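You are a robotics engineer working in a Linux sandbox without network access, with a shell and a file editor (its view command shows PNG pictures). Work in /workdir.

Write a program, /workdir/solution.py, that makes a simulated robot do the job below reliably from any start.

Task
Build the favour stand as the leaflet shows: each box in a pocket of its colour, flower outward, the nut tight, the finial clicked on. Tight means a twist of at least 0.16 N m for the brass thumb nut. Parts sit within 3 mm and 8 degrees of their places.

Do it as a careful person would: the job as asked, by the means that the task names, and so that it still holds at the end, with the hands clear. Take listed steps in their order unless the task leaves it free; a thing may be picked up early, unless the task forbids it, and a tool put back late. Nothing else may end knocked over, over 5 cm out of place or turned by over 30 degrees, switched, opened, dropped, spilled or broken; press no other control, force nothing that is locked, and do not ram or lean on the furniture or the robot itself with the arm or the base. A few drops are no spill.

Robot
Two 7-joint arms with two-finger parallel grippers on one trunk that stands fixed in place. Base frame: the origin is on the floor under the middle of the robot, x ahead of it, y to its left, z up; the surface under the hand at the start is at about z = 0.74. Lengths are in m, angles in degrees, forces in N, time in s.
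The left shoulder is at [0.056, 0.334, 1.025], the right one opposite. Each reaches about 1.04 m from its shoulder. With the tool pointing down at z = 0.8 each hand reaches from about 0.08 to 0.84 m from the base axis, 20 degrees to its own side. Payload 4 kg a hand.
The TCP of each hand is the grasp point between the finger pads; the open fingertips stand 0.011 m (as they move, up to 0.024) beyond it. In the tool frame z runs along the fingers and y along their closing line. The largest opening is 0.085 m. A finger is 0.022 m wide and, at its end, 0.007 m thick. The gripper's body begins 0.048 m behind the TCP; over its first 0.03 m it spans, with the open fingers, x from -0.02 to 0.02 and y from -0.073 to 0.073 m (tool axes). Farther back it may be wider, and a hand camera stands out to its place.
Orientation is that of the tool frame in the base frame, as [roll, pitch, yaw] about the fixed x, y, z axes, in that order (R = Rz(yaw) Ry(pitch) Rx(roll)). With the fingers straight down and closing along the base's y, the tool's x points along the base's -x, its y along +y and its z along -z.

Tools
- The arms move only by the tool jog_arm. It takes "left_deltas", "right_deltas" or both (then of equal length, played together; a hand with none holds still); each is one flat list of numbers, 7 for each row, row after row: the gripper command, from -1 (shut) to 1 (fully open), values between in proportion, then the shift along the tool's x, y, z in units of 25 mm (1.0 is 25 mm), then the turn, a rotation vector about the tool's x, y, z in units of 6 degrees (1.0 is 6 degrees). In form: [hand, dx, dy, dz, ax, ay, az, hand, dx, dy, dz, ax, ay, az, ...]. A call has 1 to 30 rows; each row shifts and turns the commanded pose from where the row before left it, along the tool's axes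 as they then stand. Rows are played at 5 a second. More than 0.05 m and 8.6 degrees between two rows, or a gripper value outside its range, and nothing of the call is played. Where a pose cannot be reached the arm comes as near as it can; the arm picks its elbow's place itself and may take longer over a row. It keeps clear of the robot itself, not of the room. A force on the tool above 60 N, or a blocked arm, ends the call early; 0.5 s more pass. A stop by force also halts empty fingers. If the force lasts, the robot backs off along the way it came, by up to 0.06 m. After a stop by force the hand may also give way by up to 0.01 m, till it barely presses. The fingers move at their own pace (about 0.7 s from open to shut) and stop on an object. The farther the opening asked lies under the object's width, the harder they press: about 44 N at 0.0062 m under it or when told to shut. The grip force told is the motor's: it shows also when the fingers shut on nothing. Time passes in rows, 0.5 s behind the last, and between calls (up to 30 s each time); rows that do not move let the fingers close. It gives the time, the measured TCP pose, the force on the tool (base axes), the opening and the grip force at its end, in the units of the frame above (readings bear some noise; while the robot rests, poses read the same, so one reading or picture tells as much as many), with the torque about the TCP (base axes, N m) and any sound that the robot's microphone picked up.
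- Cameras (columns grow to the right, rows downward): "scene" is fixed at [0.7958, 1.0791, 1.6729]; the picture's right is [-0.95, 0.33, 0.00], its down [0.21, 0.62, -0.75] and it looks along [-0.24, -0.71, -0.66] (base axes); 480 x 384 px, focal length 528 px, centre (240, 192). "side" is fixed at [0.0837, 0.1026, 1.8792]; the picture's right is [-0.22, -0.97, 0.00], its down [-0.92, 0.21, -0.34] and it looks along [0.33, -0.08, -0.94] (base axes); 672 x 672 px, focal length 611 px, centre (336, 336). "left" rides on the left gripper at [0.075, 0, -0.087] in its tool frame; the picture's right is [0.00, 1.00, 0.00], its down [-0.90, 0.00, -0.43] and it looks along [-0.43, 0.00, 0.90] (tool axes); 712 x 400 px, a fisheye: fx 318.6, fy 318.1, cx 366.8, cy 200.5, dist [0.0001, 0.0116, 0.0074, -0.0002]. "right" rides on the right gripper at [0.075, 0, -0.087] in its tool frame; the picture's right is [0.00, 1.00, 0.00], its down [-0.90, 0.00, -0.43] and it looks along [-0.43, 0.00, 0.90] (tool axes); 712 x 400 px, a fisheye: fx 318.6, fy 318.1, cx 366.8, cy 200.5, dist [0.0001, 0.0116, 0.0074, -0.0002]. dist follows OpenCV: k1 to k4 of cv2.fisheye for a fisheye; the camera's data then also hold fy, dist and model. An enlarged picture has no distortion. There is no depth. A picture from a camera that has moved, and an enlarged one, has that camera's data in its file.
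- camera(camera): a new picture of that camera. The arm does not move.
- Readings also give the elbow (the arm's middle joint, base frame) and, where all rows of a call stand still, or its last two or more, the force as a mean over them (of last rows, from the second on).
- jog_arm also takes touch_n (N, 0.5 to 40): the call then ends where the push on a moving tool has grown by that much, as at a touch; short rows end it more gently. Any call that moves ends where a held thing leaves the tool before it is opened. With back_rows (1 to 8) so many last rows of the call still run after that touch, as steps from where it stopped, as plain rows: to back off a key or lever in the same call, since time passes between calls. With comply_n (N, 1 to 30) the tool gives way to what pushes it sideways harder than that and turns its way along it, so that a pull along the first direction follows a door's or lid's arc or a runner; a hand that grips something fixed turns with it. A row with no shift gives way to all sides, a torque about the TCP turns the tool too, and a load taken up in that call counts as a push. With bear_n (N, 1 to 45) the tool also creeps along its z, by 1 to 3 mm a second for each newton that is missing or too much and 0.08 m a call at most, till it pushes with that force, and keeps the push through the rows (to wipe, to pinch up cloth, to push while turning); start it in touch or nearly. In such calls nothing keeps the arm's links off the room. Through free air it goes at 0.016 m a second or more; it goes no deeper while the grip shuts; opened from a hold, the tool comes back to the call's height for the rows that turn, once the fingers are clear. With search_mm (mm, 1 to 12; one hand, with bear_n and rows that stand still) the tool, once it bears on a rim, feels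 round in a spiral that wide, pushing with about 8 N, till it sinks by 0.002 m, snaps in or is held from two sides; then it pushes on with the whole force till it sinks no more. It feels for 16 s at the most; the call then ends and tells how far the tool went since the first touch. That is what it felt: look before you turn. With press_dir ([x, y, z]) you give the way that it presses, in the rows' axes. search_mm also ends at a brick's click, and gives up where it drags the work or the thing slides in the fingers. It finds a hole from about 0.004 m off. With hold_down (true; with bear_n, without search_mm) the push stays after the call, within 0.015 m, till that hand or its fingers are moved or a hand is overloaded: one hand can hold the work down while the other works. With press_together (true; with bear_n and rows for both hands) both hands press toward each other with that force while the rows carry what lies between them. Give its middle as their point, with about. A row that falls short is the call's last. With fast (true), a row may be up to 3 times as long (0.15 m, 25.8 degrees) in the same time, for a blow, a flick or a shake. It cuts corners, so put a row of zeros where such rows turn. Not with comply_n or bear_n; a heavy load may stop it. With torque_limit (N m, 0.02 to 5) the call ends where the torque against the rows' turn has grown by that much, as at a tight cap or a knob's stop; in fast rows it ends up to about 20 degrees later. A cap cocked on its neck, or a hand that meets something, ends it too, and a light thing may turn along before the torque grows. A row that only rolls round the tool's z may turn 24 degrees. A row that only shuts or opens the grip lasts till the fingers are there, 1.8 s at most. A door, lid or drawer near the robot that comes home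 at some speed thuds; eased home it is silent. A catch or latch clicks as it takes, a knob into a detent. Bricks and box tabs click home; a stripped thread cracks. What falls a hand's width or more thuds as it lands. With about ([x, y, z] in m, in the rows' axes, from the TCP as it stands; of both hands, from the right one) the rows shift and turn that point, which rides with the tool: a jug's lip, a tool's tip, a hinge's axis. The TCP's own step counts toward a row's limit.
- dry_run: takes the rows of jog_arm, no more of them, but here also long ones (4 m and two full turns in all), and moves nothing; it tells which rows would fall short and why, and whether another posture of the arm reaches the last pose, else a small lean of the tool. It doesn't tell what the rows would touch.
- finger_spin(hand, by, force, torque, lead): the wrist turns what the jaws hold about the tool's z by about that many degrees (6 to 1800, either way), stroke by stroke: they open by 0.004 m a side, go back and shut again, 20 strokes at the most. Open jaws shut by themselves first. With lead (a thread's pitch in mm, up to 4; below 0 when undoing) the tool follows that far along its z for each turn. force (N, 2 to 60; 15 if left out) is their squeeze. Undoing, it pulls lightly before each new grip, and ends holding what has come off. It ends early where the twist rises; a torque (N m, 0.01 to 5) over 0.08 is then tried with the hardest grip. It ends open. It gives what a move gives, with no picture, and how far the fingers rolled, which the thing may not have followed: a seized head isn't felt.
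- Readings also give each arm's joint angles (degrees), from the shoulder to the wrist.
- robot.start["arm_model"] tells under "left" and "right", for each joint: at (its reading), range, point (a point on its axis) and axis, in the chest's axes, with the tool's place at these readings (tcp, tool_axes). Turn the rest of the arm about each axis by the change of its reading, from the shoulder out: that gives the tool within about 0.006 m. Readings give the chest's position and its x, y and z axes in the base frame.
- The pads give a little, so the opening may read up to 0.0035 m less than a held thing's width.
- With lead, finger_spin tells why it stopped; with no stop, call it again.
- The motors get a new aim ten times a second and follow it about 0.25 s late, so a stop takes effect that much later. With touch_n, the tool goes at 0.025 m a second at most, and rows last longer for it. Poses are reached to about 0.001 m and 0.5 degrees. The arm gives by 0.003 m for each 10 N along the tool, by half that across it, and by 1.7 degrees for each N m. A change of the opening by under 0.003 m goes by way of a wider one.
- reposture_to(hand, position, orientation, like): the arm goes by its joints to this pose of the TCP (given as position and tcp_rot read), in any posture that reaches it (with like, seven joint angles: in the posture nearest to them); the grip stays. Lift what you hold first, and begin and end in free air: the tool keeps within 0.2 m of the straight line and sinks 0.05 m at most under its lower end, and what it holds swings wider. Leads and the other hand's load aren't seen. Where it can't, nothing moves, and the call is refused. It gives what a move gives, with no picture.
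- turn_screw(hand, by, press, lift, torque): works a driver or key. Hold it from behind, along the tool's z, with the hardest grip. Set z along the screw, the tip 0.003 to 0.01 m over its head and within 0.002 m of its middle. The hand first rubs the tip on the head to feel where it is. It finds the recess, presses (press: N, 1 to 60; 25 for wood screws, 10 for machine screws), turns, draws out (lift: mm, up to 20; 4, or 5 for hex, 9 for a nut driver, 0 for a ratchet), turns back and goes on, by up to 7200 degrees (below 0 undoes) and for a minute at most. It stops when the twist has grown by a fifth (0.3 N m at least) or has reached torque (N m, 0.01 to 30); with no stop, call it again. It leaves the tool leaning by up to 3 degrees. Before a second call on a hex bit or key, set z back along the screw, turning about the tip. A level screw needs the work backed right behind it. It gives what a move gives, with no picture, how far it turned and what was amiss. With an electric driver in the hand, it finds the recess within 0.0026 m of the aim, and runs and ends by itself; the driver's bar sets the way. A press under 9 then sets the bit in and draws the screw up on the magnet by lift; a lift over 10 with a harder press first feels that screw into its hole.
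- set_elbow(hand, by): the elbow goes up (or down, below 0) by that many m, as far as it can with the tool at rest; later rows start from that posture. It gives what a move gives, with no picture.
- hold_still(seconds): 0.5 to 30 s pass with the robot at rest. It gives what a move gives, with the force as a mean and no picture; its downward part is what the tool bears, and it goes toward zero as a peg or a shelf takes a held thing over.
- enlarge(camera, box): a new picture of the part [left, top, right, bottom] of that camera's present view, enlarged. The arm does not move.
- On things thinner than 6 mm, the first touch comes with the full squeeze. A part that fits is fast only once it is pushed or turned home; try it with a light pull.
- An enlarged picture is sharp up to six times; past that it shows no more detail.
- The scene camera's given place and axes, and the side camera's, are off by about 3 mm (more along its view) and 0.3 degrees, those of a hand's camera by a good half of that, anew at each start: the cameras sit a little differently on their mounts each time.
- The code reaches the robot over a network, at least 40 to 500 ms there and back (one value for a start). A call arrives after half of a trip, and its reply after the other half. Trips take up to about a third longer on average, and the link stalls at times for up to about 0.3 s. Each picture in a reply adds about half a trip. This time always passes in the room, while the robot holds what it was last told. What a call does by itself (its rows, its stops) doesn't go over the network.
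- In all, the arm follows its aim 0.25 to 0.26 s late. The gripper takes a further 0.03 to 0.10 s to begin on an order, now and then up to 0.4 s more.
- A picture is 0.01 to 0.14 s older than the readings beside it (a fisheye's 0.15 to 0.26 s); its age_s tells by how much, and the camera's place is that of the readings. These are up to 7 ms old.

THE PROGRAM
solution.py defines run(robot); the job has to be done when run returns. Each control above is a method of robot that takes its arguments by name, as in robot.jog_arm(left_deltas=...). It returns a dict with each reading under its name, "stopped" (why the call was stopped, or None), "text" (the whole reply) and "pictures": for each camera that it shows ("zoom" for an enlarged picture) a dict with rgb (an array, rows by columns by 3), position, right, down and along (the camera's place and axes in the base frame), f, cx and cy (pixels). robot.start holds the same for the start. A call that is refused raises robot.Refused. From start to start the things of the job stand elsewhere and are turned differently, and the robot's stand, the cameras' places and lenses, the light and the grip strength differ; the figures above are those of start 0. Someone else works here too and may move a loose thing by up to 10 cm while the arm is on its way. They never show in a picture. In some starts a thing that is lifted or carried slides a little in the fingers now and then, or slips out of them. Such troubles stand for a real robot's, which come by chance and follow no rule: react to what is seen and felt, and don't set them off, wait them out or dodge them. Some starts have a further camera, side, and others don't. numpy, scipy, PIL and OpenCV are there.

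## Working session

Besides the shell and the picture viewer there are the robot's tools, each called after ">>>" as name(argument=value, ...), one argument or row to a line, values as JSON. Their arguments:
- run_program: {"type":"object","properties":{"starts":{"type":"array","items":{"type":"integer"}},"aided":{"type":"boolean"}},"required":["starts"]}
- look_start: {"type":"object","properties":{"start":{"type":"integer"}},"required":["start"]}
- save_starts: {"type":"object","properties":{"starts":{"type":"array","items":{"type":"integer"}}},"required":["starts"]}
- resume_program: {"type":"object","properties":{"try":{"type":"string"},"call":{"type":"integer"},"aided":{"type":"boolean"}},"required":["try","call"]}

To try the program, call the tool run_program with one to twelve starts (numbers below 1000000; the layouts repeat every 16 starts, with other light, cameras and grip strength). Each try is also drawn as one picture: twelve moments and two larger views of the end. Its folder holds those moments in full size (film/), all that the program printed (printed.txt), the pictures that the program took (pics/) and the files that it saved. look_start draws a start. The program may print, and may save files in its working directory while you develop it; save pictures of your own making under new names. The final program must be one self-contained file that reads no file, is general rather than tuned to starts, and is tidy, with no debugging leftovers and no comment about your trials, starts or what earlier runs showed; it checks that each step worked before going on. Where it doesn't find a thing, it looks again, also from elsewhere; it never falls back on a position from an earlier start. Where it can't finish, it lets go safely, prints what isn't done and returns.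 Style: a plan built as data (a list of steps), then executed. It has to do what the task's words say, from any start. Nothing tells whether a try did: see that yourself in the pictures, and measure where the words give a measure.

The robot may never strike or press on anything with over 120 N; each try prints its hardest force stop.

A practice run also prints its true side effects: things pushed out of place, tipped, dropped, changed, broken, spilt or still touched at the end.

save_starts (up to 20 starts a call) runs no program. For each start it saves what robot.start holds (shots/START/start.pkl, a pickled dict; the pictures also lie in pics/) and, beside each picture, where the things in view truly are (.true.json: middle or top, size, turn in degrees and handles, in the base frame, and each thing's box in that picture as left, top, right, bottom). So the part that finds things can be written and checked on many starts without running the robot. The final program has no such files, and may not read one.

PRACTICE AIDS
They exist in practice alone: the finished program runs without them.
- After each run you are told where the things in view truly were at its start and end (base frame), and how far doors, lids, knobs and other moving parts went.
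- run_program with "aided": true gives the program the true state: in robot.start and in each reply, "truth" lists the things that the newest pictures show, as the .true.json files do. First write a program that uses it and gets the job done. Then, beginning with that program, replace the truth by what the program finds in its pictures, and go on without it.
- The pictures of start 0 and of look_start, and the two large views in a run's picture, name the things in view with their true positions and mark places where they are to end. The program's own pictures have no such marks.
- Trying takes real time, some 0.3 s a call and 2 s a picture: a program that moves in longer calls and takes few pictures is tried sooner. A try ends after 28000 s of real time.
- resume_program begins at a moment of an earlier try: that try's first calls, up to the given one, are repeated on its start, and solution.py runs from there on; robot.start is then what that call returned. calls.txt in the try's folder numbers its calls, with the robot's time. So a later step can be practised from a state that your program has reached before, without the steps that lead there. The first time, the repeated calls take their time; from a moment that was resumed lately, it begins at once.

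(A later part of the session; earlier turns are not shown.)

```bash
cd /workdir; cat src/10_frames.py src/20_parts.py
```

```text
"""Builds the favour stand as its leaflet shows.

The hand cameras survey the table, and models of the parts are fitted to the pictures. For each
step of PLAN a planner picks a part, an arm and a grasp that are free of collisions. The part is
looked at before it is gripped, in the hand and once it is seated; whatever turns out otherwise
than expected is looked for and done again.

Lengths are in metres and angles in degrees; a pose is a 4 x 4 matrix in the robot's base frame.
"""
import itertools
from collections import namedtuple
from dataclasses import dataclass
from functools import lru_cache
from operator import itemgetter

import cv2
import numpy as np
from numpy.linalg import inv, norm
from scipy.ndimage import maximum_filter
from scipy.spatial import ConvexHull
from scipy.spatial.transform import Rotation


class Surprise(Exception):
    """Things are not as they were believed to be: look again and retry."""


class Unfinished(Exception):
    """The job cannot be carried on."""


# ---------------------------------------------------------------------------- geometry

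def unit(vectors):
    return vectors / (norm(vectors, axis=-1, keepdims=True) + 1e-12)


def ramp(values, low, high):
    return np.clip((values - low) / (high - low), 0, 1)


def frame(position=(0, 0, 0), rotation=np.eye(3)):
    pose = np.eye(4)
    pose[:3, :3], pose[:3, 3] = rotation, position
    return pose


def shift(x=0.0, y=0.0, z=0.0):
    return frame((x, y, z))


def turn(axis, degrees):
    return frame(rotation=Rotation.from_euler(axis, degrees, degrees=True).as_matrix())


def twist(step):
    """The pose for a shift and a rotation vector (in radians)."""
    return frame(step[:3], Rotation.from_rotvec(step[3:6]).as_matrix())


def apply(pose, points):
    return np.asarray(points) @ pose[:3, :3].T + pose[:3, 3]


def angle(a, b):
    return np.degrees(np.arccos(np.clip(np.dot(unit(a), unit(b)), -1, 1)))


def rotation_between(a, b):
    """The rotation vector, in degrees and in the axes of pose a, that turns it into pose b."""
    return Rotation.from_matrix(a[:3, :3].T @ b[:3, :3]).as_rotvec(degrees=True)


def circle(radius, z, count=24):
    around = np.arange(count) * 2 * np.pi / count
    return np.column_stack([radius * np.cos(around), radius * np.sin(around), np.full(count, z)])


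class Solid:
    """A convex body, given by its corners."""

    def __init__(self, corners, planes=None):
        self.corners = np.asarray(corners, float)
        if planes is None:
            planes = np.unique(ConvexHull(self.corners).equations.round(6), axis=0)
        self.planes = planes
        self.centre = (self.corners.min(0) + self.corners.max(0)) / 2
        self.half = self.corners.max(0) - self.centre
        self.radius = norm(self.corners - self.centre, axis=1).max()

    def at(self, pose):
        normals = self.planes[:, :3] @ pose[:3, :3].T
        offsets = self.planes[:, 3] - normals @ pose[:3, 3]
        return Solid(apply(pose, self.corners), np.column_stack([normals, offsets]))

    def distance(self, points):
        """At least how far the points lie outside."""
        to_faces = (points @ self.planes[:, :3].T + self.planes[:, 3]).max(-1)
        to_bounds = norm((abs(points - self.centre) - self.half).clip(min=0), axis=-1)
        return np.where(to_faces > 0, np.maximum(to_faces, to_bounds), to_faces)

    def hides(self, eye, points, margin):
        """Which of the points it hides from the eye, if it is grown by the margin."""
        rate = (points - eye) @ self.planes[:, :3].T + 1e-12
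        crossing = (margin - self.planes[:, 3] - self.planes[:, :3] @ eye) / rate
        enter = np.where(rate < 0, crossing, 0).max(-1).clip(min=0)
        return enter < np.where(rate > 0, crossing, 1).min(-1).clip(max=1)

    def skin(self, spacing=0.012):
        """Points spread over the surface."""
        points = []
        for a, b, c in self.corners[ConvexHull(self.corners).simplices]:
            n = int(np.ceil(max(norm(b - a), norm(c - a), norm(c - b)) / spacing * 2))
            points += [a + (i * (b - a) + j * (c - a)) / n
                       for i in range(n + 1) for j in range(n + 1 - i)]
        points = np.array(points)
        kept = np.unique(np.round(points / spacing), axis=0, return_index=True)[1]
        return np.vstack([self.corners, points[kept]])


def block(x, y, z):
    return Solid(list(itertools.product(x, y, z)))


def lathe(*profile, count=24):
    """A body of revolution from (radius, height) pairs."""
    return Solid(np.vstack([circle(radius, z, count) for radius, z in profile]))


# ---------------------------------------------------------------------------- the gripper

DOWN = np.diag([-1.0, 1, -1, 1])
OPEN = 0.085


def fingertip(opening):
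    """How far the fingertips stand beyond the TCP."""
    return np.sqrt(0.057 ** 2 - (opening / 2 - 0.0055) ** 2) - 0.033


@lru_cache(maxsize=None)
def fingers(opening):
    half, tip = opening / 2, fingertip(opening)
    knuckle = block((-0.014, 0.014), (half, half + 0.033), (tip - 0.055, tip - 0.041))
    links = block((-0.02, 0.02), (0.01, half + 0.031), (-0.09, -0.07))
    finger = [block((-0.011, 0.011), (half, half + 0.007), (tip - 0.041, tip)),
              block((-0.0075, 0.0075), (half, half + 0.014), (tip - 0.041, tip - 0.007)),
              Solid(np.vstack([knuckle.corners, links.corners]))]
    palm = block((-0.02, 0.02), (-0.042, 0.042), (-0.095, -0.048))
    return finger + [solid.at(turn("z", 180)) for solid in finger] + [palm]


@lru_cache(maxsize=None)
def hand_skin(opening):
    housings = [lathe((0.04, -0.16), (0.04, -0.095), count=12),
                block((-0.056, -0.03), (-0.016, 0.016), (-0.123, -0.08)),
                block((0.03, 0.098), (-0.014, 0.014), (-0.125, -0.082)),
                block((0.03, 0.08), (-0.046, 0.046), (-0.175, -0.138))]
    return np.vstack([solid.skin() for solid in fingers(opening) + housings])


# The tool's pose in the part's frame, the part's width there, and how little the grasp is liked.
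Grasp = namedtuple("Grasp", "pose width cost")


def grasp(point, beyond, width, pitch, side=np.eye(4), cost=0.0):
    """A grasp from above whose fingertips end that far beyond a point of the part.

    A positive pitch brings the camera over the part; side turns the whole grasp.
    """
    approach = shift(*point) @ side @ DOWN @ turn("y", pitch)
    return Grasp(approach @ shift(z=beyond - fingertip(width)), width, cost)


# ---------------------------------------------------------------------------- the parts

# Points on edges that a camera can see, with each edge's direction and its outer side.
# On the inner side the picture shows the given colour.
Edges = namedtuple("Edges", "colour points tangents outward")


def only(edges, chosen):
    return Edges(edges.colour, *(array[chosen] for array in edges[1:]))


def outline(colour, solid, eye, count=28):
    rays = solid.corners - eye
    axis = unit(solid.centre - eye)
    across = np.linalg.svd(axis[None])[2][1:]
    flat = (rays @ across.T) / (rays @ axis)[:, None]
    hull = cv2.convexHull(flat.astype(np.float32) * 1000, returnPoints=False).ravel()
    hull = np.append(hull, hull[0])
    run = np.append(0, np.cumsum(norm(np.diff(flat[hull], axis=0), axis=1)))
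    place = np.interp((np.arange(count) + 0.5) / count * run[-1], run, np.arange(len(run)))
    side, part = place.astype(int), place[:, None] % 1
    first, last = solid.corners[hull[side]], solid.corners[hull[side + 1]]
    points = first + part * (last - first)
    return Edges(colour, points, unit(last - first), points - solid.centre)


def rim(colour, radius, z, count=20):
    """The edge of a hole, with the colour round it."""
    inward = -circle(1, 0, count)
    return Edges(colour, circle(radius, z, count), np.cross([0, 0, 1], inward), inward)


def rectangle(colour, pose, half, eye, lip=(0, 0)):
    """The edges of a flat rectangle, or of a lip (out, up) round it where that hides them."""
    eye, sides = apply(inv(pose), eye), []
    for index, outward in enumerate(circle(1, 0, 4)):
        tangent, reach = np.cross([0, 0, 1], outward), half[index % 2]
        middle = outward * reach
        if (eye @ outward - reach) * lip[1] > eye[2] * lip[0]:
            middle = outward * (reach + lip[0]) + [0, 0, lip[1]]
        sides += [(middle + tangent * half[1 - index % 2] * along, tangent, outward)
                  for along in (-0.6, -0.2, 0.2, 0.6)]
    points, tangents, outward = np.array(sides).transpose(1, 0, 2) @ pose[:3, :3].T
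    return Edges(colour, points + pose[:3, 3], tangents, outward)


def yaws(step):
    return [turn("z", degrees) for degrees in range(0, 360, step)]


class Kind:
    """A kind of part. Its frame has the origin under its middle and z up, as it is built in."""

    turns = [np.eye(4)]  # turns about its z that leave it the same
    flips = [np.eye(4)]  # other turns that leave it the same
    rests = [np.eye(4)]  # the ways in which it can lie, the best first
    rough_grasps = []    # good enough to move it about, but not to seat it
    squeeze = 0.01       # how far under its width the fingers are sent
    is_round = False

    def __init__(self, name, colour, solids):
        self.name, self.colour, self.solids = name, colour, solids
        self.patches = [(colour, solid) for solid in solids]
        self.skin = np.vstack([solid.skin() for solid in solids])
        self.height = self.skin[:, 2].max()
        self.middle = np.array([0, 0, self.height / 2])
        self.radius = norm(self.skin - self.middle, axis=1).max()

    def edges(self, eye):
        found = []
        for solid in self.solids:
            edges = outline(self.colour, solid, eye)
            free = np.ones(len(edges.points), bool)
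            for other in self.solids:
                if other is not solid:
                    free &= ~other.hides(eye, 2 * edges.points - eye, 0.0005)
            found.append(only(edges, free))
        return found


class Box(Kind):
    """A prism whose ridge runs along y; its flower is on the slope that faces x."""

    squeeze = 0.0033
    rests = [np.eye(4), turn("y", 110), turn("x", 90)]
    flower = shift(0.0085, 0, 0.023) @ turn("y", 70)
    lip = block((-0.0195, 0.0195), (-0.0255, 0.0255), (0, 0.0035))

    def __init__(self, colour):
        corners = [(x * sign, y, z) for x, z in ((0.017, 0), (0.0003, 0.046))
                   for sign in (-1, 1) for y in (-0.023, 0.023)]
        super().__init__(f"{colour} box", colour, [Solid(corners)])
        self.grasps = [grasp((0, 0, 0.023), 0.009, 0.046, pitch, side, abs(pitch) / 10)
                       for side in yaws(180)
                       for pitch in (0, 7, -7, 11, -11, 15, -15, 23, -23, 33, -33, 45)]
        self.grasps += [grasp((0, 0, 0.0135), 0, 0.046, pitch, side, 8)
                        for side in yaws(180) for pitch in (-70, -55, 55, 70)]
        # Across the slopes, where the fingertips' lowest corners touch.
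        self.rough_grasps = [grasp((0, 0, 0.008 + 0.008 * abs(np.sin(np.radians(pitch)))), 0,
                                   0.0282 + 0.002 * abs(np.sin(np.radians(pitch))), pitch, side, 12)
                             for side in yaws(90)[1::2] for pitch in (0, 20, -20, 35, -35, 50, -50)]


class Tube(Kind):
    turns, is_round, squeeze = yaws(20), True, 0.0045
    rests = [np.eye(4), turn("y", 90)]
    bore, chamfer = 0.00925, 0.001

    def __init__(self, name, length):
        super().__init__(name, "wood", [lathe((0.016, 0), (0.016, length), count=32)])
        self.flips = [np.eye(4), shift(z=length) @ turn("y", 180)]
        # With the first grasp the camera looks down the bore.
        self.grasps = [grasp((0, 0, length - 0.012), beyond, 0.032, pitch, cost=cost)
                       for pitch, beyond, cost in ((41, 0.011, 0), (62, 0.006, 4), (0, 0.011, 6))]

    def edges(self, eye):
        found = [edges._replace(colour="sheen") for edges in super().edges(eye)]
        near, far = sorted((self.chamfer, self.height - self.chamfer), key=lambda z: abs(z - eye[2]))
        if unit(eye - [0, 0, near])[2] * np.sign(near - far) > 0.25:
            mouth, way_out = rim("wood", self.bore, near), rim("dark", self.bore, far, 32)
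            rays = way_out.points - eye
            at_mouth = eye + rays * (near - eye[2]) / rays[:, 2:]
            found += [mouth, only(way_out, norm(at_mouth[:, :2], axis=1) < self.bore - 0.001)]
        return found


class Nut(Kind):
    turns, is_round = yaws(30), True
    flips = [np.eye(4), shift(z=0.01) @ turn("y", 180)]
    rests = [np.eye(4), turn("y", 90) @ turn("z", 15)]

    def __init__(self):
        super().__init__("nut", "brass", [lathe((0.0148, 0), (0.0153, 0.0006), (0.0153, 0.0094),
                                                (0.0148, 0.01), count=12)])
        self.grasps = [grasp((0, 0, tip), 0, 0.0296, pitch, turn("z", 15), pitch / 4)
                       for tip, pitch in ((0.0025, 0), (0.0065, 22))]

    def edges(self, eye):
        """Seen steeply its sides mirror what is round them, and only the end face stands out."""
        end, edge = (self.height, self.height - 0.0005) if eye[2] > self.middle[2] else (0, 0.0005)
        bore = rim("brass", 0.0039, end, 12)
        if norm(eye[:2]) - 0.015 > 0.445 * abs(eye[2] - self.middle[2]):
            return super().edges(eye) + [bore]
        outward = apply(turn("z", 15), circle(1, 0, 12)).repeat(2, axis=0)
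        along = np.cross([0, 0, 1], outward)
        points = 0.0148 * outward + along * np.tile([[-0.002], [0.002]], (12, 1)) + [0, 0, edge]
        return [Edges("brass", points, along, outward), bore]


class Finial(Kind):
    turns, is_round = yaws(20), True
    rests = [np.eye(4), turn("y", 80), turn("y", 110), turn("y", 150)]

    def __init__(self):
        neck = lathe((0.0088, 0), (0.0088, 0.012))
        head = lathe((0.0095, 0.011), (0.0127, 0.0155), (0.0128, 0.023), (0.008, 0.0275),
                     (0.002, 0.0305))
        super().__init__("finial", "pink", [neck, head])
        self.grasps = [grasp((0, 0, 0.019), beyond, 0.025, pitch, cost=pitch / 8)
                       for pitch, beyond in ((0, 0.009), (22, 0.007), (45, 0.004), (62, 0.003))]


class Plate(Kind):
    """A white disc with a ring of coloured pockets."""

    turns = yaws(90)

    def __init__(self, name, colours, ring, floor, solids):
        super().__init__(name, "white", solids)
        self.floor = floor
        self.pockets = [(colour, yaw @ shift(ring, 0, floor))
                        for colour, yaw in zip(colours, yaws(360 // len(colours)))]
        patch = block((-0.017, 0.017), (-0.023, 0.023), (-0.0005, 0))
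        self.patches = [(colour, patch.at(pose)) for colour, pose in self.pockets]

    def edges(self, eye):
        return [rectangle(colour, pose, (0.017, 0.023), eye, lip=(0.0015, 0.0035))
                for colour, pose in self.pockets]


class Tier(Plate):
    def __init__(self):
        hub = lathe((0.015, 0), (0.015, 0.026))
        super().__init__("upper tier", ["pink"] * 4, 0.056, 0.006,
                         [lathe((0.084, 0), (0.084, 0.006)), hub])
        self.grasps = [grasp((0, 0, 0.019), 0.003, 0.03, pitch, side, abs(pitch - 38) / 5)
                       for pitch in (38, 0) for side in yaws(15)[:6]]


BLUE, MINT, PINK = Box("blue"), Box("mint"), Box("pink")
PILLAR, COLLAR = Tube("long pillar", 0.075), Tube("short collar", 0.04)
TIER, NUT, FINIAL = Tier(), Nut(), Finial()
SHOULDER, STUD_TOP = 0.152, 0.1805  # heights on the base's rod
BASE = Plate("base", ["blue", "mint"] * 4, 0.103, 0.014,
             [lathe((0.131, 0), (0.131, 0.014)), block((-0.006, 0.006), (-0.006, 0.006), (0, STUD_TOP))])
KIT = {BASE: 1, TIER: 1, BLUE: 4, MINT: 4, PINK: 4, FINIAL: 1, NUT: 1, PILLAR: 1, COLLAR: 1}


@dataclass(eq=False)
class Thing:
    """A part as it is believed to lie."""

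    kind: Kind
    pose: np.ndarray
    built: bool = False

    @property
    def middle(self):
        return apply(self.pose, self.kind.middle)

    @property
    def solids(self):
        return [solid.at(self.pose) for solid in self.kind.solids]

    @property
    def screen(self):
        """What hides some of its own edges: a plate's rod or hub, or the lip of a box's pocket."""
        if isinstance(self.kind, Plate):
            return self.solids[1:]
        return [Box.lip.at(self.pose)] if self.built and isinstance(self.kind, Box) else []
```

```bash
cd /workdir; cat src/30_vision.py
```

```text
# ---------------------------------------------------------------------------- pictures

TABLE_TOP, BOARD_TOP = 0.74, 0.748
BOARD_HALF = np.array([0.158, 0.44])

# How much a pixel has each colour, from its brightness and its red and blue relative to white.
COLOURS = {
    "blue": lambda light, red, blue: ramp(blue - 0.5 * red.clip(min=0), 0.04, 0.21),
    "mint": lambda light, red, blue: ramp(-red - blue.clip(min=0), 0.02, 0.16),
    "pink": lambda light, red, blue: ramp(np.minimum(red + blue, 1.3 * red), 0.08, 0.3),
    "board": lambda light, red, blue: ramp(-blue, 0.04, 0.12),
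    "wood": lambda light, red, blue: ramp(-blue, 0.18, 0.29),
    "sheen": lambda light, red, blue: 2.5 * ramp(-blue, 0, 0.28),  # wood, also where it mirrors the table
    "brass": lambda light, red, blue: ramp(-blue, 0.35, 0.8),
    "dark": lambda light, red, blue: -2 * light,
}


class Camera:
    """What has been learnt about a hand camera."""

    def __init__(self):
        self.mount = np.eye(4)   # its true pose in its given pose
        self.white = np.zeros(2)


class View:
    """A picture, with the parts of the robot that stand in its way."""

    def __init__(self, picture, camera, screen):
        self.picture, self.camera, self.screen = picture, camera, screen
        u, _, v = np.linalg.svd(np.column_stack([picture[a] for a in ("right", "down", "along")]))
        self.given = frame(picture["position"], u @ v)
        self.tone = np.log(cv2.GaussianBlur(picture["rgb"].astype(np.float32), (0, 0), 0.6) + 8)
        self.tint = cv2.GaussianBlur(self.tone[..., ::2] - self.tone[..., 1:2], (0, 0), 0.6)
        self.size = np.array(self.tone.shape[1::-1])
        self.masks = {}

    @property
    def pose(self):
        return self.given @ self.camera.mount

    @property
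    def eye(self):
        return self.pose[:3, 3]

    def pixel_size(self, point):
        return norm(point - self.eye) / self.picture["f"]

    def project(self, points):
        picture, pose = self.picture, self.pose
        local = (points - pose[:3, 3]) @ pose[:3, :3]
        if picture.get("model") == "fisheye":
            radius = np.hypot(local[..., 0], local[..., 1]) + 1e-9
            off_axis = np.arctan2(radius, local[..., 2])
            bent = off_axis * np.polyval([*picture["dist"][::-1], 1], off_axis ** 2)
            scale = np.where(off_axis < 1.08, bent, 9) / radius
        else:
            scale = 1 / np.maximum(local[..., 2], 1e-4)
        focal = np.array([picture["f"], picture.get("fy", picture["f"])])
        return local[..., :2] * scale[..., None] * focal + [picture["cx"] - 0.5, picture["cy"] - 0.5]

    def mask(self, colour):
        if colour not in self.masks:
            red, blue = np.moveaxis(self.tint - self.camera.white, -1, 0)
            red = np.where(self.tone[..., 0] > 5.43, red.clip(min=0), red)  # where it is clipped
            self.masks[colour] = COLOURS[colour](self.tone[..., 1], red, blue).astype(np.float32)
        return self.masks[colour]

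    def sees(self, points, solids=()):
        """Which points are in the picture, and neither behind the robot nor behind the solids."""
        pixels, eye = self.project(points), self.eye
        seen = np.all((pixels > 2) & (pixels < self.size - 3), axis=-1)
        middle = points.mean(0)
        ray, spread = unit(middle - eye), norm(points - middle, axis=1).max() + 0.003
        for solid in (*self.screen, *solids):
            offset = solid.centre - eye
            if offset @ offset - (offset @ ray) ** 2 < (solid.radius + spread) ** 2:
                seen &= ~solid.hides(eye, points, 0.0012)
        return seen

    def paint(self, solids, grow):
        """A picture that is 1 where the solids are, grown by so many pixels."""
        image = np.zeros(self.tone.shape[:2], np.uint8)
        for solid in solids:
            pixels = self.project(solid.corners if solid.radius < 0.04 else solid.skin(0.03))
            pixels = pixels[np.all(abs(pixels - self.size / 2) < self.size, axis=1)]
            if len(pixels):
                cv2.fillConvexPoly(image, cv2.convexHull(pixels.round().astype(np.int32)), 1)
        return cv2.dilate(image, np.ones((2 * grow + 1,) * 2, np.uint8))

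    @property
    def clear(self):
        """A picture that is 1 where the room is seen."""
        if "clear" not in self.masks:
            rows, columns = np.indices(self.tone.shape[:2])
            lit = np.hypot(columns - self.picture["cx"], rows - self.picture["cy"])
            free = (lit < 1.1 * self.picture["f"]) & (self.paint(self.screen, 2) == 0)
            self.masks["clear"] = free.astype(np.float32)
        return self.masks["clear"]


def sample(image, pixels):
    """The image at an array (rows, columns, 2) of pixel positions; 0 outside."""
    return cv2.remap(image, pixels.astype(np.float32), None, cv2.INTER_LINEAR)


def grid(xs, ys, z):
    return np.stack(np.broadcast_arrays(xs[:, None], ys[None, :], z), axis=-1)


def balance_white(views):
    """Sets a camera's white from the table: the commonest tint there that is not far from grey."""
    points = grid(np.arange(0.3, 0.9, 0.005), np.arange(-0.55, 0.55, 0.005), TABLE_TOP)
    bins, counts = np.arange(-0.3025, 0.3, 0.005), 0.01
    for view in views:
        pixels = view.project(points)
        tone = sample(view.tone, pixels)
        usable = (sample(view.clear, pixels) > 0.99) & (tone.min(-1) > 4.4) & (tone.max(-1) < 5.55)
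        counts += np.histogram2d(*sample(view.tint, pixels)[usable].T, (bins, bins))[0]
        view.masks.clear()
    tints = grid(bins[1:], bins[1:], 0)[..., :2] - 0.0025
    likely = cv2.GaussianBlur(counts, (0, 0), 3) * np.exp(-0.5 * (norm(tints, axis=2) / 0.1) ** 2)
    views[0].camera.white = tints[np.unravel_index(likely.argmax(), likely.shape)]


# ---------------------------------------------------------------------------- fitting models

STEP = -np.arange(-4, 5) * np.exp(-np.arange(-4, 5) ** 2 / 8)
STEP /= STEP[STEP > 0].sum()

# For each point of a model's edges: the normal, how far along it the picture has that edge,
# how distinct it is there, and the size of a pixel.
Matches = namedtuple("Matches", "points normals offsets contrast pixel")


def match_edges(thing, view, solids, reach):
    """Looks for the edges of a thing within reach of where they should be."""
    eye, rotation = view.eye, thing.pose[:3, :3]
    edges = thing.kind.edges(apply(inv(thing.pose), eye))
    colours = np.concatenate([[group.colour] * len(group.points) for group in edges])
    points, tangents, outward = (np.vstack([group[i] for group in edges]) @ rotation.T
                                 for i in (1, 2, 3))
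    points += thing.pose[:3, 3]
    seen = view.sees(points, solids)
    if seen.sum() < 4:
        return None
    colours, points = colours[seen], points[seen]
    normals = unit(np.cross(tangents[seen], points - eye))
    normals *= np.sign(np.sum(normals * outward[seen], axis=1))[:, None]
    pixel = view.pixel_size(thing.middle)
    reach = max(reach, 2 * pixel)
    offsets = np.arange(-16, 17) * max(reach / 8, 0.5 * pixel)
    start = view.project(points)
    rate = (view.project(points + 1e-4 * normals) - start) / 1e-4
    pixels = start[:, None] + offsets[:, None] * rate[:, None]

    def steps(profiles):
        return np.lib.stride_tricks.sliding_window_view(profiles, len(STEP), axis=1) @ STEP

    profiles = np.zeros(pixels.shape[:2])
    for colour in set(colours):
        profiles[colours == colour] = sample(view.mask(colour), pixels[colours == colour])
    change = norm(steps(sample(view.tone, pixels)), axis=2)
    strength = np.tanh(steps(profiles).clip(min=0)) + 0.5 * change / (change + 0.3)
    offsets, rows = offsets[4:-4], np.arange(len(points))
    best = np.argmax((strength * np.exp(-0.5 * (offsets / reach) ** 2))[:, 1:-1], axis=1) + 1
    before, peak, after = (strength[rows, best + i] for i in (-1, 0, 1))
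    between = np.clip((after - before) / np.maximum(4 * peak - 2 * before - 2 * after, 1e-6), -1, 1)
    return Matches(points, normals, offsets[best] + between * (offsets[1] - offsets[0]), peak,
                   np.full(len(points), pixel))


def slopes(matches, axes):
    """How the edge points move along their normals with a small twist in the given axes."""
    normals = matches.normals @ axes[:3, :3]
    return np.hstack([normals, np.cross(apply(inv(axes), matches.points), normals)])


def weights(matches, reach):
    noise = np.hypot(0.8 * matches.pixel, 0.0002)
    misfit = matches.offsets / np.maximum(noise, reach / 2.5)
    return ramp(matches.contrast, 0.1, 0.7) / (1 + misfit ** 2) ** 2 / noise ** 2


def support(matches):
    """The share of the edge points that the pictures confirm, weighted by how well they show."""
    close = abs(matches.offsets) < np.hypot(1.2 * matches.pixel, 0.0007)
    return np.average(close * ramp(matches.contrast, 0.15, 0.45), weights=1 / matches.pixel)


def stiffness(shifts, turns):
    return 1 / np.array([*shifts, *np.radians(turns)]) ** 2


# The rigid motion that was found, how well the pictures then agree, and from how many edge points.
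Fit = namedtuple("Fit", "motion support count")
COARSE, FINE = (0.008, 0.005, 0.003, 0.002, 0.001), (0.003, 0.002, 0.001, 0.0006)


def fit(things, views, others, axes, shifts, turns, reaches=COARSE):
    """Moves things, as one body, till their edges lie on those in the pictures.

    shifts and turns tell how far off the things are expected to be, along and about the axes.
    """
    prior = np.append(stiffness(shifts, turns), 1 / 0.3 ** 2)
    step, motion, matches = np.zeros(7), np.eye(4), None
    solids = [solid for thing in others for solid in thing.solids]
    for reach in (*reaches, reaches[-1]):
        moved = [Thing(thing.kind, motion @ thing.pose, thing.built) for thing in things]
        bodies = [(thing, solid) for thing in moved for solid in thing.solids]
        screens = [solid for thing in moved for solid in thing.screen]
        found = []
        for thing in moved:
            hiding = solids + screens + [solid for other, solid in bodies if other is not thing]
            found += filter(None, (match_edges(thing, view, hiding, reach) for view in views))
        if not found:
            return Fit(np.eye(4), 0.0, 0)
        matches = Matches(*map(np.concatenate, zip(*found)))
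        # The last unknown is how many pixels all edges seem to lie outside their true places.
        jacobian = np.column_stack([slopes(matches, axes), matches.pixel])
        matches = matches._replace(offsets=matches.offsets - step[6] * matches.pixel)
        for scale in (2.5, 1):
            weighted = jacobian.T * weights(matches, reach * scale)
            change = np.linalg.solve(weighted @ jacobian + np.diag(prior),
                                     weighted @ matches.offsets - prior * step)
            matches = matches._replace(offsets=matches.offsets - jacobian @ change)
            step += change
        motion = axes @ twist(step) @ inv(axes)
    return Fit(motion, support(matches), len(matches.points))


def calibrate(base, views):
    """Finds the base and the true mounts of the cameras together, from views all round it."""
    cameras = list({view.camera: None for view in views})
    prior = np.concatenate([stiffness([0.01, 0.01, 0.0005], [0.05, 0.05, 5])]
                           + [stiffness([0.0015] * 3, [0.15] * 3)] * len(cameras))
    axes, mounts, step = base.pose, [camera.mount for camera in cameras], np.zeros(len(prior))
    for reach in (0.005, 0.003, *FINE):
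        normal, gradient = np.diag(prior), -prior * step
        for view in views:
            matches = match_edges(base, view, base.screen, reach)
            if matches:
                jacobian = np.zeros((len(matches.points), len(prior)))
                first = 6 + 6 * cameras.index(view.camera)
                jacobian[:, :6] = slopes(matches, axes)
                jacobian[:, first:first + 6] = -slopes(matches, view.pose)
                weighted = jacobian.T * weights(matches, reach)
                normal += weighted @ jacobian
                gradient += weighted @ matches.offsets
        step += np.linalg.solve(normal, gradient)
        base.pose = axes @ twist(step)
        for camera, mount, own in zip(cameras, mounts, step[6:].reshape(-1, 6)):
            camera.mount = mount @ twist(own)
```

```bash
cd /workdir; cat src/35_finding.py
```

```text
# ---------------------------------------------------------------------------- finding things

CELL = 0.004
XS, YS = np.arange(0.12, 1.0, CELL), np.arange(-0.9, 0.8, CELL)
LEAFLET_LEAN = 0.555  # how far the leaflet leans back for its height


def patches_of(things, colour):
    return [solid.at(thing.pose) for thing in things for own, solid in thing.kind.patches if own == colour]


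def evidence(view, colour, known):
    """For each pixel: how much it has the colour (-1 to 1), and whether it counts at all.

    Pixels that known things explain, or may hide, do not count.
    """
    alike = patches_of(known, colour)
    tall = [solid for thing in known if not isinstance(thing.kind, Plate) for solid in thing.solids]
    mask = view.mask(colour)
    counts = view.clear * (1 - view.paint(alike, 2)) * (1 - view.paint(tall, 1) * (mask < 0.5))
    return np.dstack([(2 * mask - 1) * counts, counts]).astype(np.float32)


def plan_view(views, images, z):
    """The evidence of all views together, on a level plane."""
    points = grid(XS, YS, z)
    total = sum(sample(image, view.project(points)) for view, image in zip(views, images))
    return total[..., 0] / (total[..., 1] + 0.5)


def stencil(polygons, radius):
    """Polygons drawn around the middle of a square of cells."""
    middle = int(radius / CELL) + 1
    image = np.zeros((2 * middle + 1,) * 2, np.float32)
    for corners in polygons:
        cells = np.round((corners[:, 1::-1] / CELL + middle) * 16).astype(np.int32)
        cv2.fillConvexPoly(image, cv2.convexHull(cells), 1.0, shift=4)
    return image


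def best_place(responses):
    """The position and yaw at which a dict of plan views, one for each yaw, is highest."""
    yaw = max(responses, key=lambda key: responses[key].max())
    row, column = np.unravel_index(responses[yaw].argmax(), responses[yaw].shape)
    return shift(XS[row], YS[column]) @ turn("z", yaw)


def correlate(image, kernel):
    return cv2.filter2D(image, -1, kernel, borderType=cv2.BORDER_CONSTANT)


def find_board(views):
    """The middle of the board: a pale wooden rectangle with white all round it."""
    seen = plan_view(views, [evidence(view, "board", []) for view in views], BOARD_TOP)
    inner, edge, outer = (stencil([block(*np.outer(BOARD_HALF + grow, (-1, 1)), (0, 1)).corners], 0.48)
                          for grow in (-0.025, 0, 0.025))
    return best_place({0: correlate(seen, 2 * edge - inner - outer)})[:3, 3]


def find_leaflet(views, board):
    """The pose of the leaflet's lower edge: the leaning plane on which the views' print agrees."""
    prints = []
    for view in views:
        light = view.tone[..., 1]
        detail = cv2.GaussianBlur(light, (0, 0), 1.5) - cv2.GaussianBlur(light, (0, 0), 5)
        prints.append(np.tanh(12 * detail) * cv2.erode(view.clear, np.ones((15, 15))))
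    agreement = 0
    for height in np.arange(0.03, 0.2, 0.008):
        points = grid(XS + LEAFLET_LEAN * height, YS, TABLE_TOP + height)
        seen = np.array([sample(image, view.project(points)) for view, image in zip(views, prints)])
        agreement += seen.sum(0) ** 2 - (seen ** 2).sum(0)
    agreement *= (XS > board[0] + BOARD_HALF[0])[:, None] & (abs(YS - board[1]) < 0.66)
    edge = block((-0.002, 0.002), (-0.21, 0.21), (0, 1))
    return best_place({yaw: correlate(agreement, stencil([edge.at(turn("z", yaw)).corners], 0.22))
                       for yaw in range(-40, 41, 2)})


def refit(thing, views, others, shifts, turns, reaches=COARSE):
    """A copy of the thing, fitted to the views, and how well they support it."""
    result = fit([thing], views, others, frame(thing.middle), shifts, turns, reaches)
    return Thing(thing.kind, result.motion @ thing.pose, thing.built), result.support * (result.count >= 10)


def find_plate(kind, views, known, heights):
    images = {colour: [evidence(view, colour, known) for view in views] for colour, _ in kind.patches}
    found = []
    for z in heights:
        seen = {colour: plan_view(views, images[colour], z + kind.floor) + 1 for colour in images}
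        responses = dict.fromkeys(range(0, 90, 5), 0)
        for yaw, colour in itertools.product(responses, seen):
            pockets = stencil([solid.at(turn("z", yaw)).corners
                               for own, solid in kind.patches if own == colour], 0.13)
            responses[yaw] += correlate(seen[colour], pockets - cv2.blur(pockets, (9, 9)))
        guess = Thing(kind, shift(z=z) @ best_place(responses))
        tilt = 0.05 if kind is BASE else 6
        found.append(refit(guess, views, known, (0.006, 0.006, tilt / 1000 + 0.0005), (tilt, tilt, 5)))
    plate, agreed = max(found, key=lambda pair: pair[1])
    return plate if agreed > (0.3 if kind is BASE else 0.65) else None


def leans(kind, tumbled):
    """The ways a kind may lean: as it rests, or any way at all."""
    sides = yaws(360 if kind.is_round else 45)
    anyhow = [turn("y", lean) @ side for lean in (30, 60, 90, 120, 150) for side in sides]
    return anyhow if tumbled else kind.rests


def guesses(kinds, centre, views, images, tumbled):
    """For each kind and lean, the pose near a point whose silhouettes cover the most of the colour."""
    span = np.arange(-0.016, 0.017, 0.002)
    places = centre + np.array(list(itertools.product(span, span, 1.5 * span)))
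    windows = []
    for view, image in zip(views, images):
        middle, pixel = view.project(centre), view.pixel_size(centre)
        half = int(0.08 / pixel)
        window = sample(image, middle + np.indices((2 * half + 1,) * 2).T - half)
        if window[half - 10:half + 11, half - 10:half + 11, 1].mean() > 0.4:
            windows.append((pixel, view, window[..., 0].copy(), view.project(places) - middle + half))
    windows = sorted(windows, key=lambda entry: entry[0])[:6]

    def best_cover(kind, attitude):
        cover, attitude = np.zeros(len(places), np.float32), attitude @ frame(-kind.middle)
        for pixel, view, window, spots in windows:
            reach = int(1.3 * kind.radius / pixel) + 1
            shape = np.zeros((2 * reach + 1,) * 2, np.float32)
            for solid in kind.solids:
                corners = view.project(np.vstack([centre, centre + apply(attitude, solid.corners)]))
                corners = np.round((corners[1:] - corners[0] + reach) * 16).astype(np.int32)
                cv2.fillConvexPoly(shape, cv2.convexHull(corners), 1.0, shift=4)
            response = cv2.matchTemplate(window, shape, cv2.TM_CCORR)
            cover += sample(response, spots[None] - reach)[0] * pixel
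        return cover.max(), Thing(kind, frame(places[cover.argmax()]) @ attitude)

    scored = [max((best_cover(kind, yaw @ lean)
                   for yaw in yaws(360 if kind.is_round and lean[2, 2] > 0.99 else 15)), key=itemgetter(0))
              for kind in kinds for lean in leans(kind, tumbled)]
    return [thing for cover, thing in sorted(scored, key=itemgetter(0), reverse=True) if cover > 0]


def colour_share(thing, views, others):
    """How much of what is seen of a thing has its colour; None if too little is seen."""
    solids = [solid for other in others for solid in other.solids]
    shares = []
    for view in views:
        solid = thing.kind.solids[-1].at(thing.pose)
        points = solid.centre + 0.7 * outline("", solid, view.eye).outward
        points = points[view.sees(points, solids)]
        if len(points):
            shares += list(sample(view.mask(thing.kind.colour), view.project(points)[None])[0])
    return np.mean(shares) if len(shares) >= 10 else None


def face_flower(box, views, others):
    """Turns a box's pose about if the views show its flower on the other slope."""
    solids = [solid for other in others for solid in other.solids]
    score = 0
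    for sign, face in ((1, box.pose @ Box.flower), (-1, box.pose @ turn("z", 180) @ Box.flower)):
        points = apply(face, np.vstack([circle(0.004, 0.002, 8), circle(0.014, 0, 8)]))
        for view in views:
            facing = unit(view.eye - face[:3, 3]) @ face[:3, 2]
            if facing > 0.15 and view.sees(points[:8], solids).all():
                colours = norm(sample(view.tint, view.project(points)[None])[0] - view.camera.white, axis=1)
                paleness = 1 - colours[:8].mean() / np.median(colours[8:])
                score += sign * np.clip(paleness - 0.3, -0.3, 0.3) * (facing / view.pixel_size(face[:3, 3])) ** 2
    if score < 0:
        box.pose = box.pose @ turn("z", 180)
    return score >= 0


def settle(thing, agreed, views, others):
    """The thing laid flat on the table or the board, if the views agree as well with that."""
    kind, up = thing.kind, thing.pose[2, :3]
    ups = [(flip @ yaw)[:3, :3] @ rest[2, :3]
           for rest, flip, yaw in itertools.product(kind.rests[:2], kind.flips, kind.turns)]
    resting = min(ups, key=lambda other: angle(up, other))
    level = Rotation.align_vectors([0, 0, 1], thing.pose[:3, :3] @ resting)[0].as_matrix()
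    pose = frame(thing.middle, level @ thing.pose[:3, :3]) @ frame(-kind.middle)
    lowest = apply(pose, kind.skin)[:, 2].min()
    top = min((TABLE_TOP, BOARD_TOP), key=lambda z: abs(z - lowest))
    if angle(up, resting) < 20 and abs(top - lowest) < 0.005:
        flat = refit(Thing(kind, shift(z=top - lowest) @ pose), views, others,
                     (0.004, 0.004, 0.0002), (0.05, 0.05, 8), FINE)
        if flat[1] > agreed - 0.04:
            return flat
    return thing, agreed


def backdrops(kind, others):
    """The boxes and pockets in front of which a part's edges cannot be made out."""
    return patches_of([other for other in others if not other.kind.is_round], kind.colour)


def veil(view, solids):
    """Keeps the places where a view shows the solids from being used."""
    view.screen += [Solid(view.eye + 0.05 * (solid.corners - view.eye) / norm(solid.centre - view.eye))
                    for solid in solids]


def find_in_hand(thing, tool, view, others):
    """A copy of a held thing, which may have slid between the pads, and how well the view supports it."""
    kind, pads = thing.kind, tool @ shift(z=0.012)
    veil(view, backdrops(kind, others))
    if not isinstance(kind, Plate):  # the pads mirror its colour, but dimly
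        light, mask = view.tone.max(2), view.mask(kind.colour)
        own = light[(view.paint(thing.solids, 0) > 0) & (mask > 0.5)]
        mask *= ramp(light - (np.median(own) if len(own) else 0), -1.2, -0.3)

    def fitted(pose, shifts, pitch, reaches):
        pitch *= 0.05 if kind is FINIAL else 1  # its round head hides how it leans
        result = fit([Thing(kind, pose)], [view], [], pads, (shifts, 0.001, shifts), (1, pitch, 2), reaches)
        return Thing(kind, result.motion @ pose), result.support

    seen, agreed = fitted(thing.pose, 0.0015, 3, COARSE[1:])
    if agreed < 0.88:
        slides = itertools.product((0, -0.007, 0.007), (0, -0.007, 0.007), (0, -6, 6, -13, 13, -24, 24))
        slid = max((fitted(pads @ shift(x, 0, z) @ turn("y", pitch) @ inv(pads) @ thing.pose,
                           0.002, 4, COARSE[1:]) for x, z, pitch in slides), key=itemgetter(1))
        if slid[1] > agreed + 0.08:
            seen, agreed = slid
    if isinstance(kind, Box):
        face_flower(seen, [view], [])
    return fitted(seen.pose, 0.003, 8, (0.002, 0.001, 0.0005, 0.0003))


def is_borne(thing, others):
    """Whether a thing rests on the table, on the board or on another thing."""
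    skin = apply(thing.pose, thing.kind.skin)
    lowest = skin[:, 2].min()
    return lowest > TABLE_TOP - 0.007 and (lowest < BOARD_TOP + 0.006 or any(
        solid.distance(skin).min() < 0.004 for other in others for solid in other.solids))


def identify(kinds, centre, views, images, known):
    """The loose thing of one of the kinds that lies at a point, and how sure that is."""
    best, agreed, merit = None, 0, 0
    for tumbled in (False, True):
        for guess in guesses(kinds, centre, views, images, tumbled)[:4]:
            thing, score = refit(guess, views, known, [0.006] * 3, [15] * 3)
            score -= 0.15 * (not is_borne(thing, known))
            upright = abs(thing.pose[2, 2]) > 0.94
            if score + 0.04 * upright > merit:
                best, agreed, merit = thing, score, score + 0.04 * upright
        if best is None or agreed > 0.85:
            break
    if best is None or (colour_share(best, views, known) or 0) < 0.45:
        return None, 0
    return settle(best, agreed, views, known)


def find_loose(wanted, views, known, area):
    """Looks for parts of one colour; wanted tells how many of each kind are to be found."""
    colour, found = next(iter(wanted)).colour, []
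    heights = np.array([0.748, 0.76, 0.775, 0.79, 0.81, 0.835, 0.86, 0.885, 0.91, 0.935])
    images = [evidence(view, colour, known) for view in views]
    votes = np.dstack([cv2.GaussianBlur(plan_view(views, images, z), (0, 0), 1.8) for z in heights])
    peaks = np.argwhere((votes == maximum_filter(votes, (9, 9, 5))) & (votes > 0))
    rows, columns, levels = peaks[np.argsort(-votes[tuple(peaks.T)])].T
    centres = np.column_stack([XS[rows], YS[columns], heights[levels].clip(min=0.76)])
    for centre in centres[np.min([part.distance(centres) for part in area], axis=0) <= 0][:14]:
        if any(norm(centre - thing.middle) < 0.025 for thing, _ in found):
            continue
        others = known + [thing for thing, _ in found]
        thing, agreed = identify(list(wanted), centre, views, images, others)
        if agreed > 0.6 and all(norm(thing.middle - other.middle) > 0.018 for other in others):
            found.append((thing, agreed))
            images = [evidence(view, colour, others + [thing]) for view in views]
    found.sort(key=lambda pair: -pair[1])
    return [thing for kind, count in wanted.items()
            for thing in [thing for thing, _ in found if thing.kind is kind][:count]]


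def find_parts(views, known, area):
    """All loose parts of the kit that are not among the known things."""
    things = list(known)
    if not any(thing.kind is TIER for thing in things):
        things += filter(None, [find_plate(TIER, views, things, (0.745, 0.77, 0.8, 0.835, 0.87, 0.9))])
    for colour in ("brass", "blue", "mint", "pink", "wood"):
        wanted = {kind: count - sum(thing.kind is kind for thing in things)
                  for kind, count in KIT.items() if kind.colour == colour}
        wanted = {kind: count for kind, count in wanted.items() if count}
        if wanted:
            things += find_loose(wanted, views, things, area)
    for thing in things[len(known):]:
        if isinstance(thing.kind, Box):
            face_flower(thing, views, [other for other in things if other is not thing])
    return things[len(known):]
```

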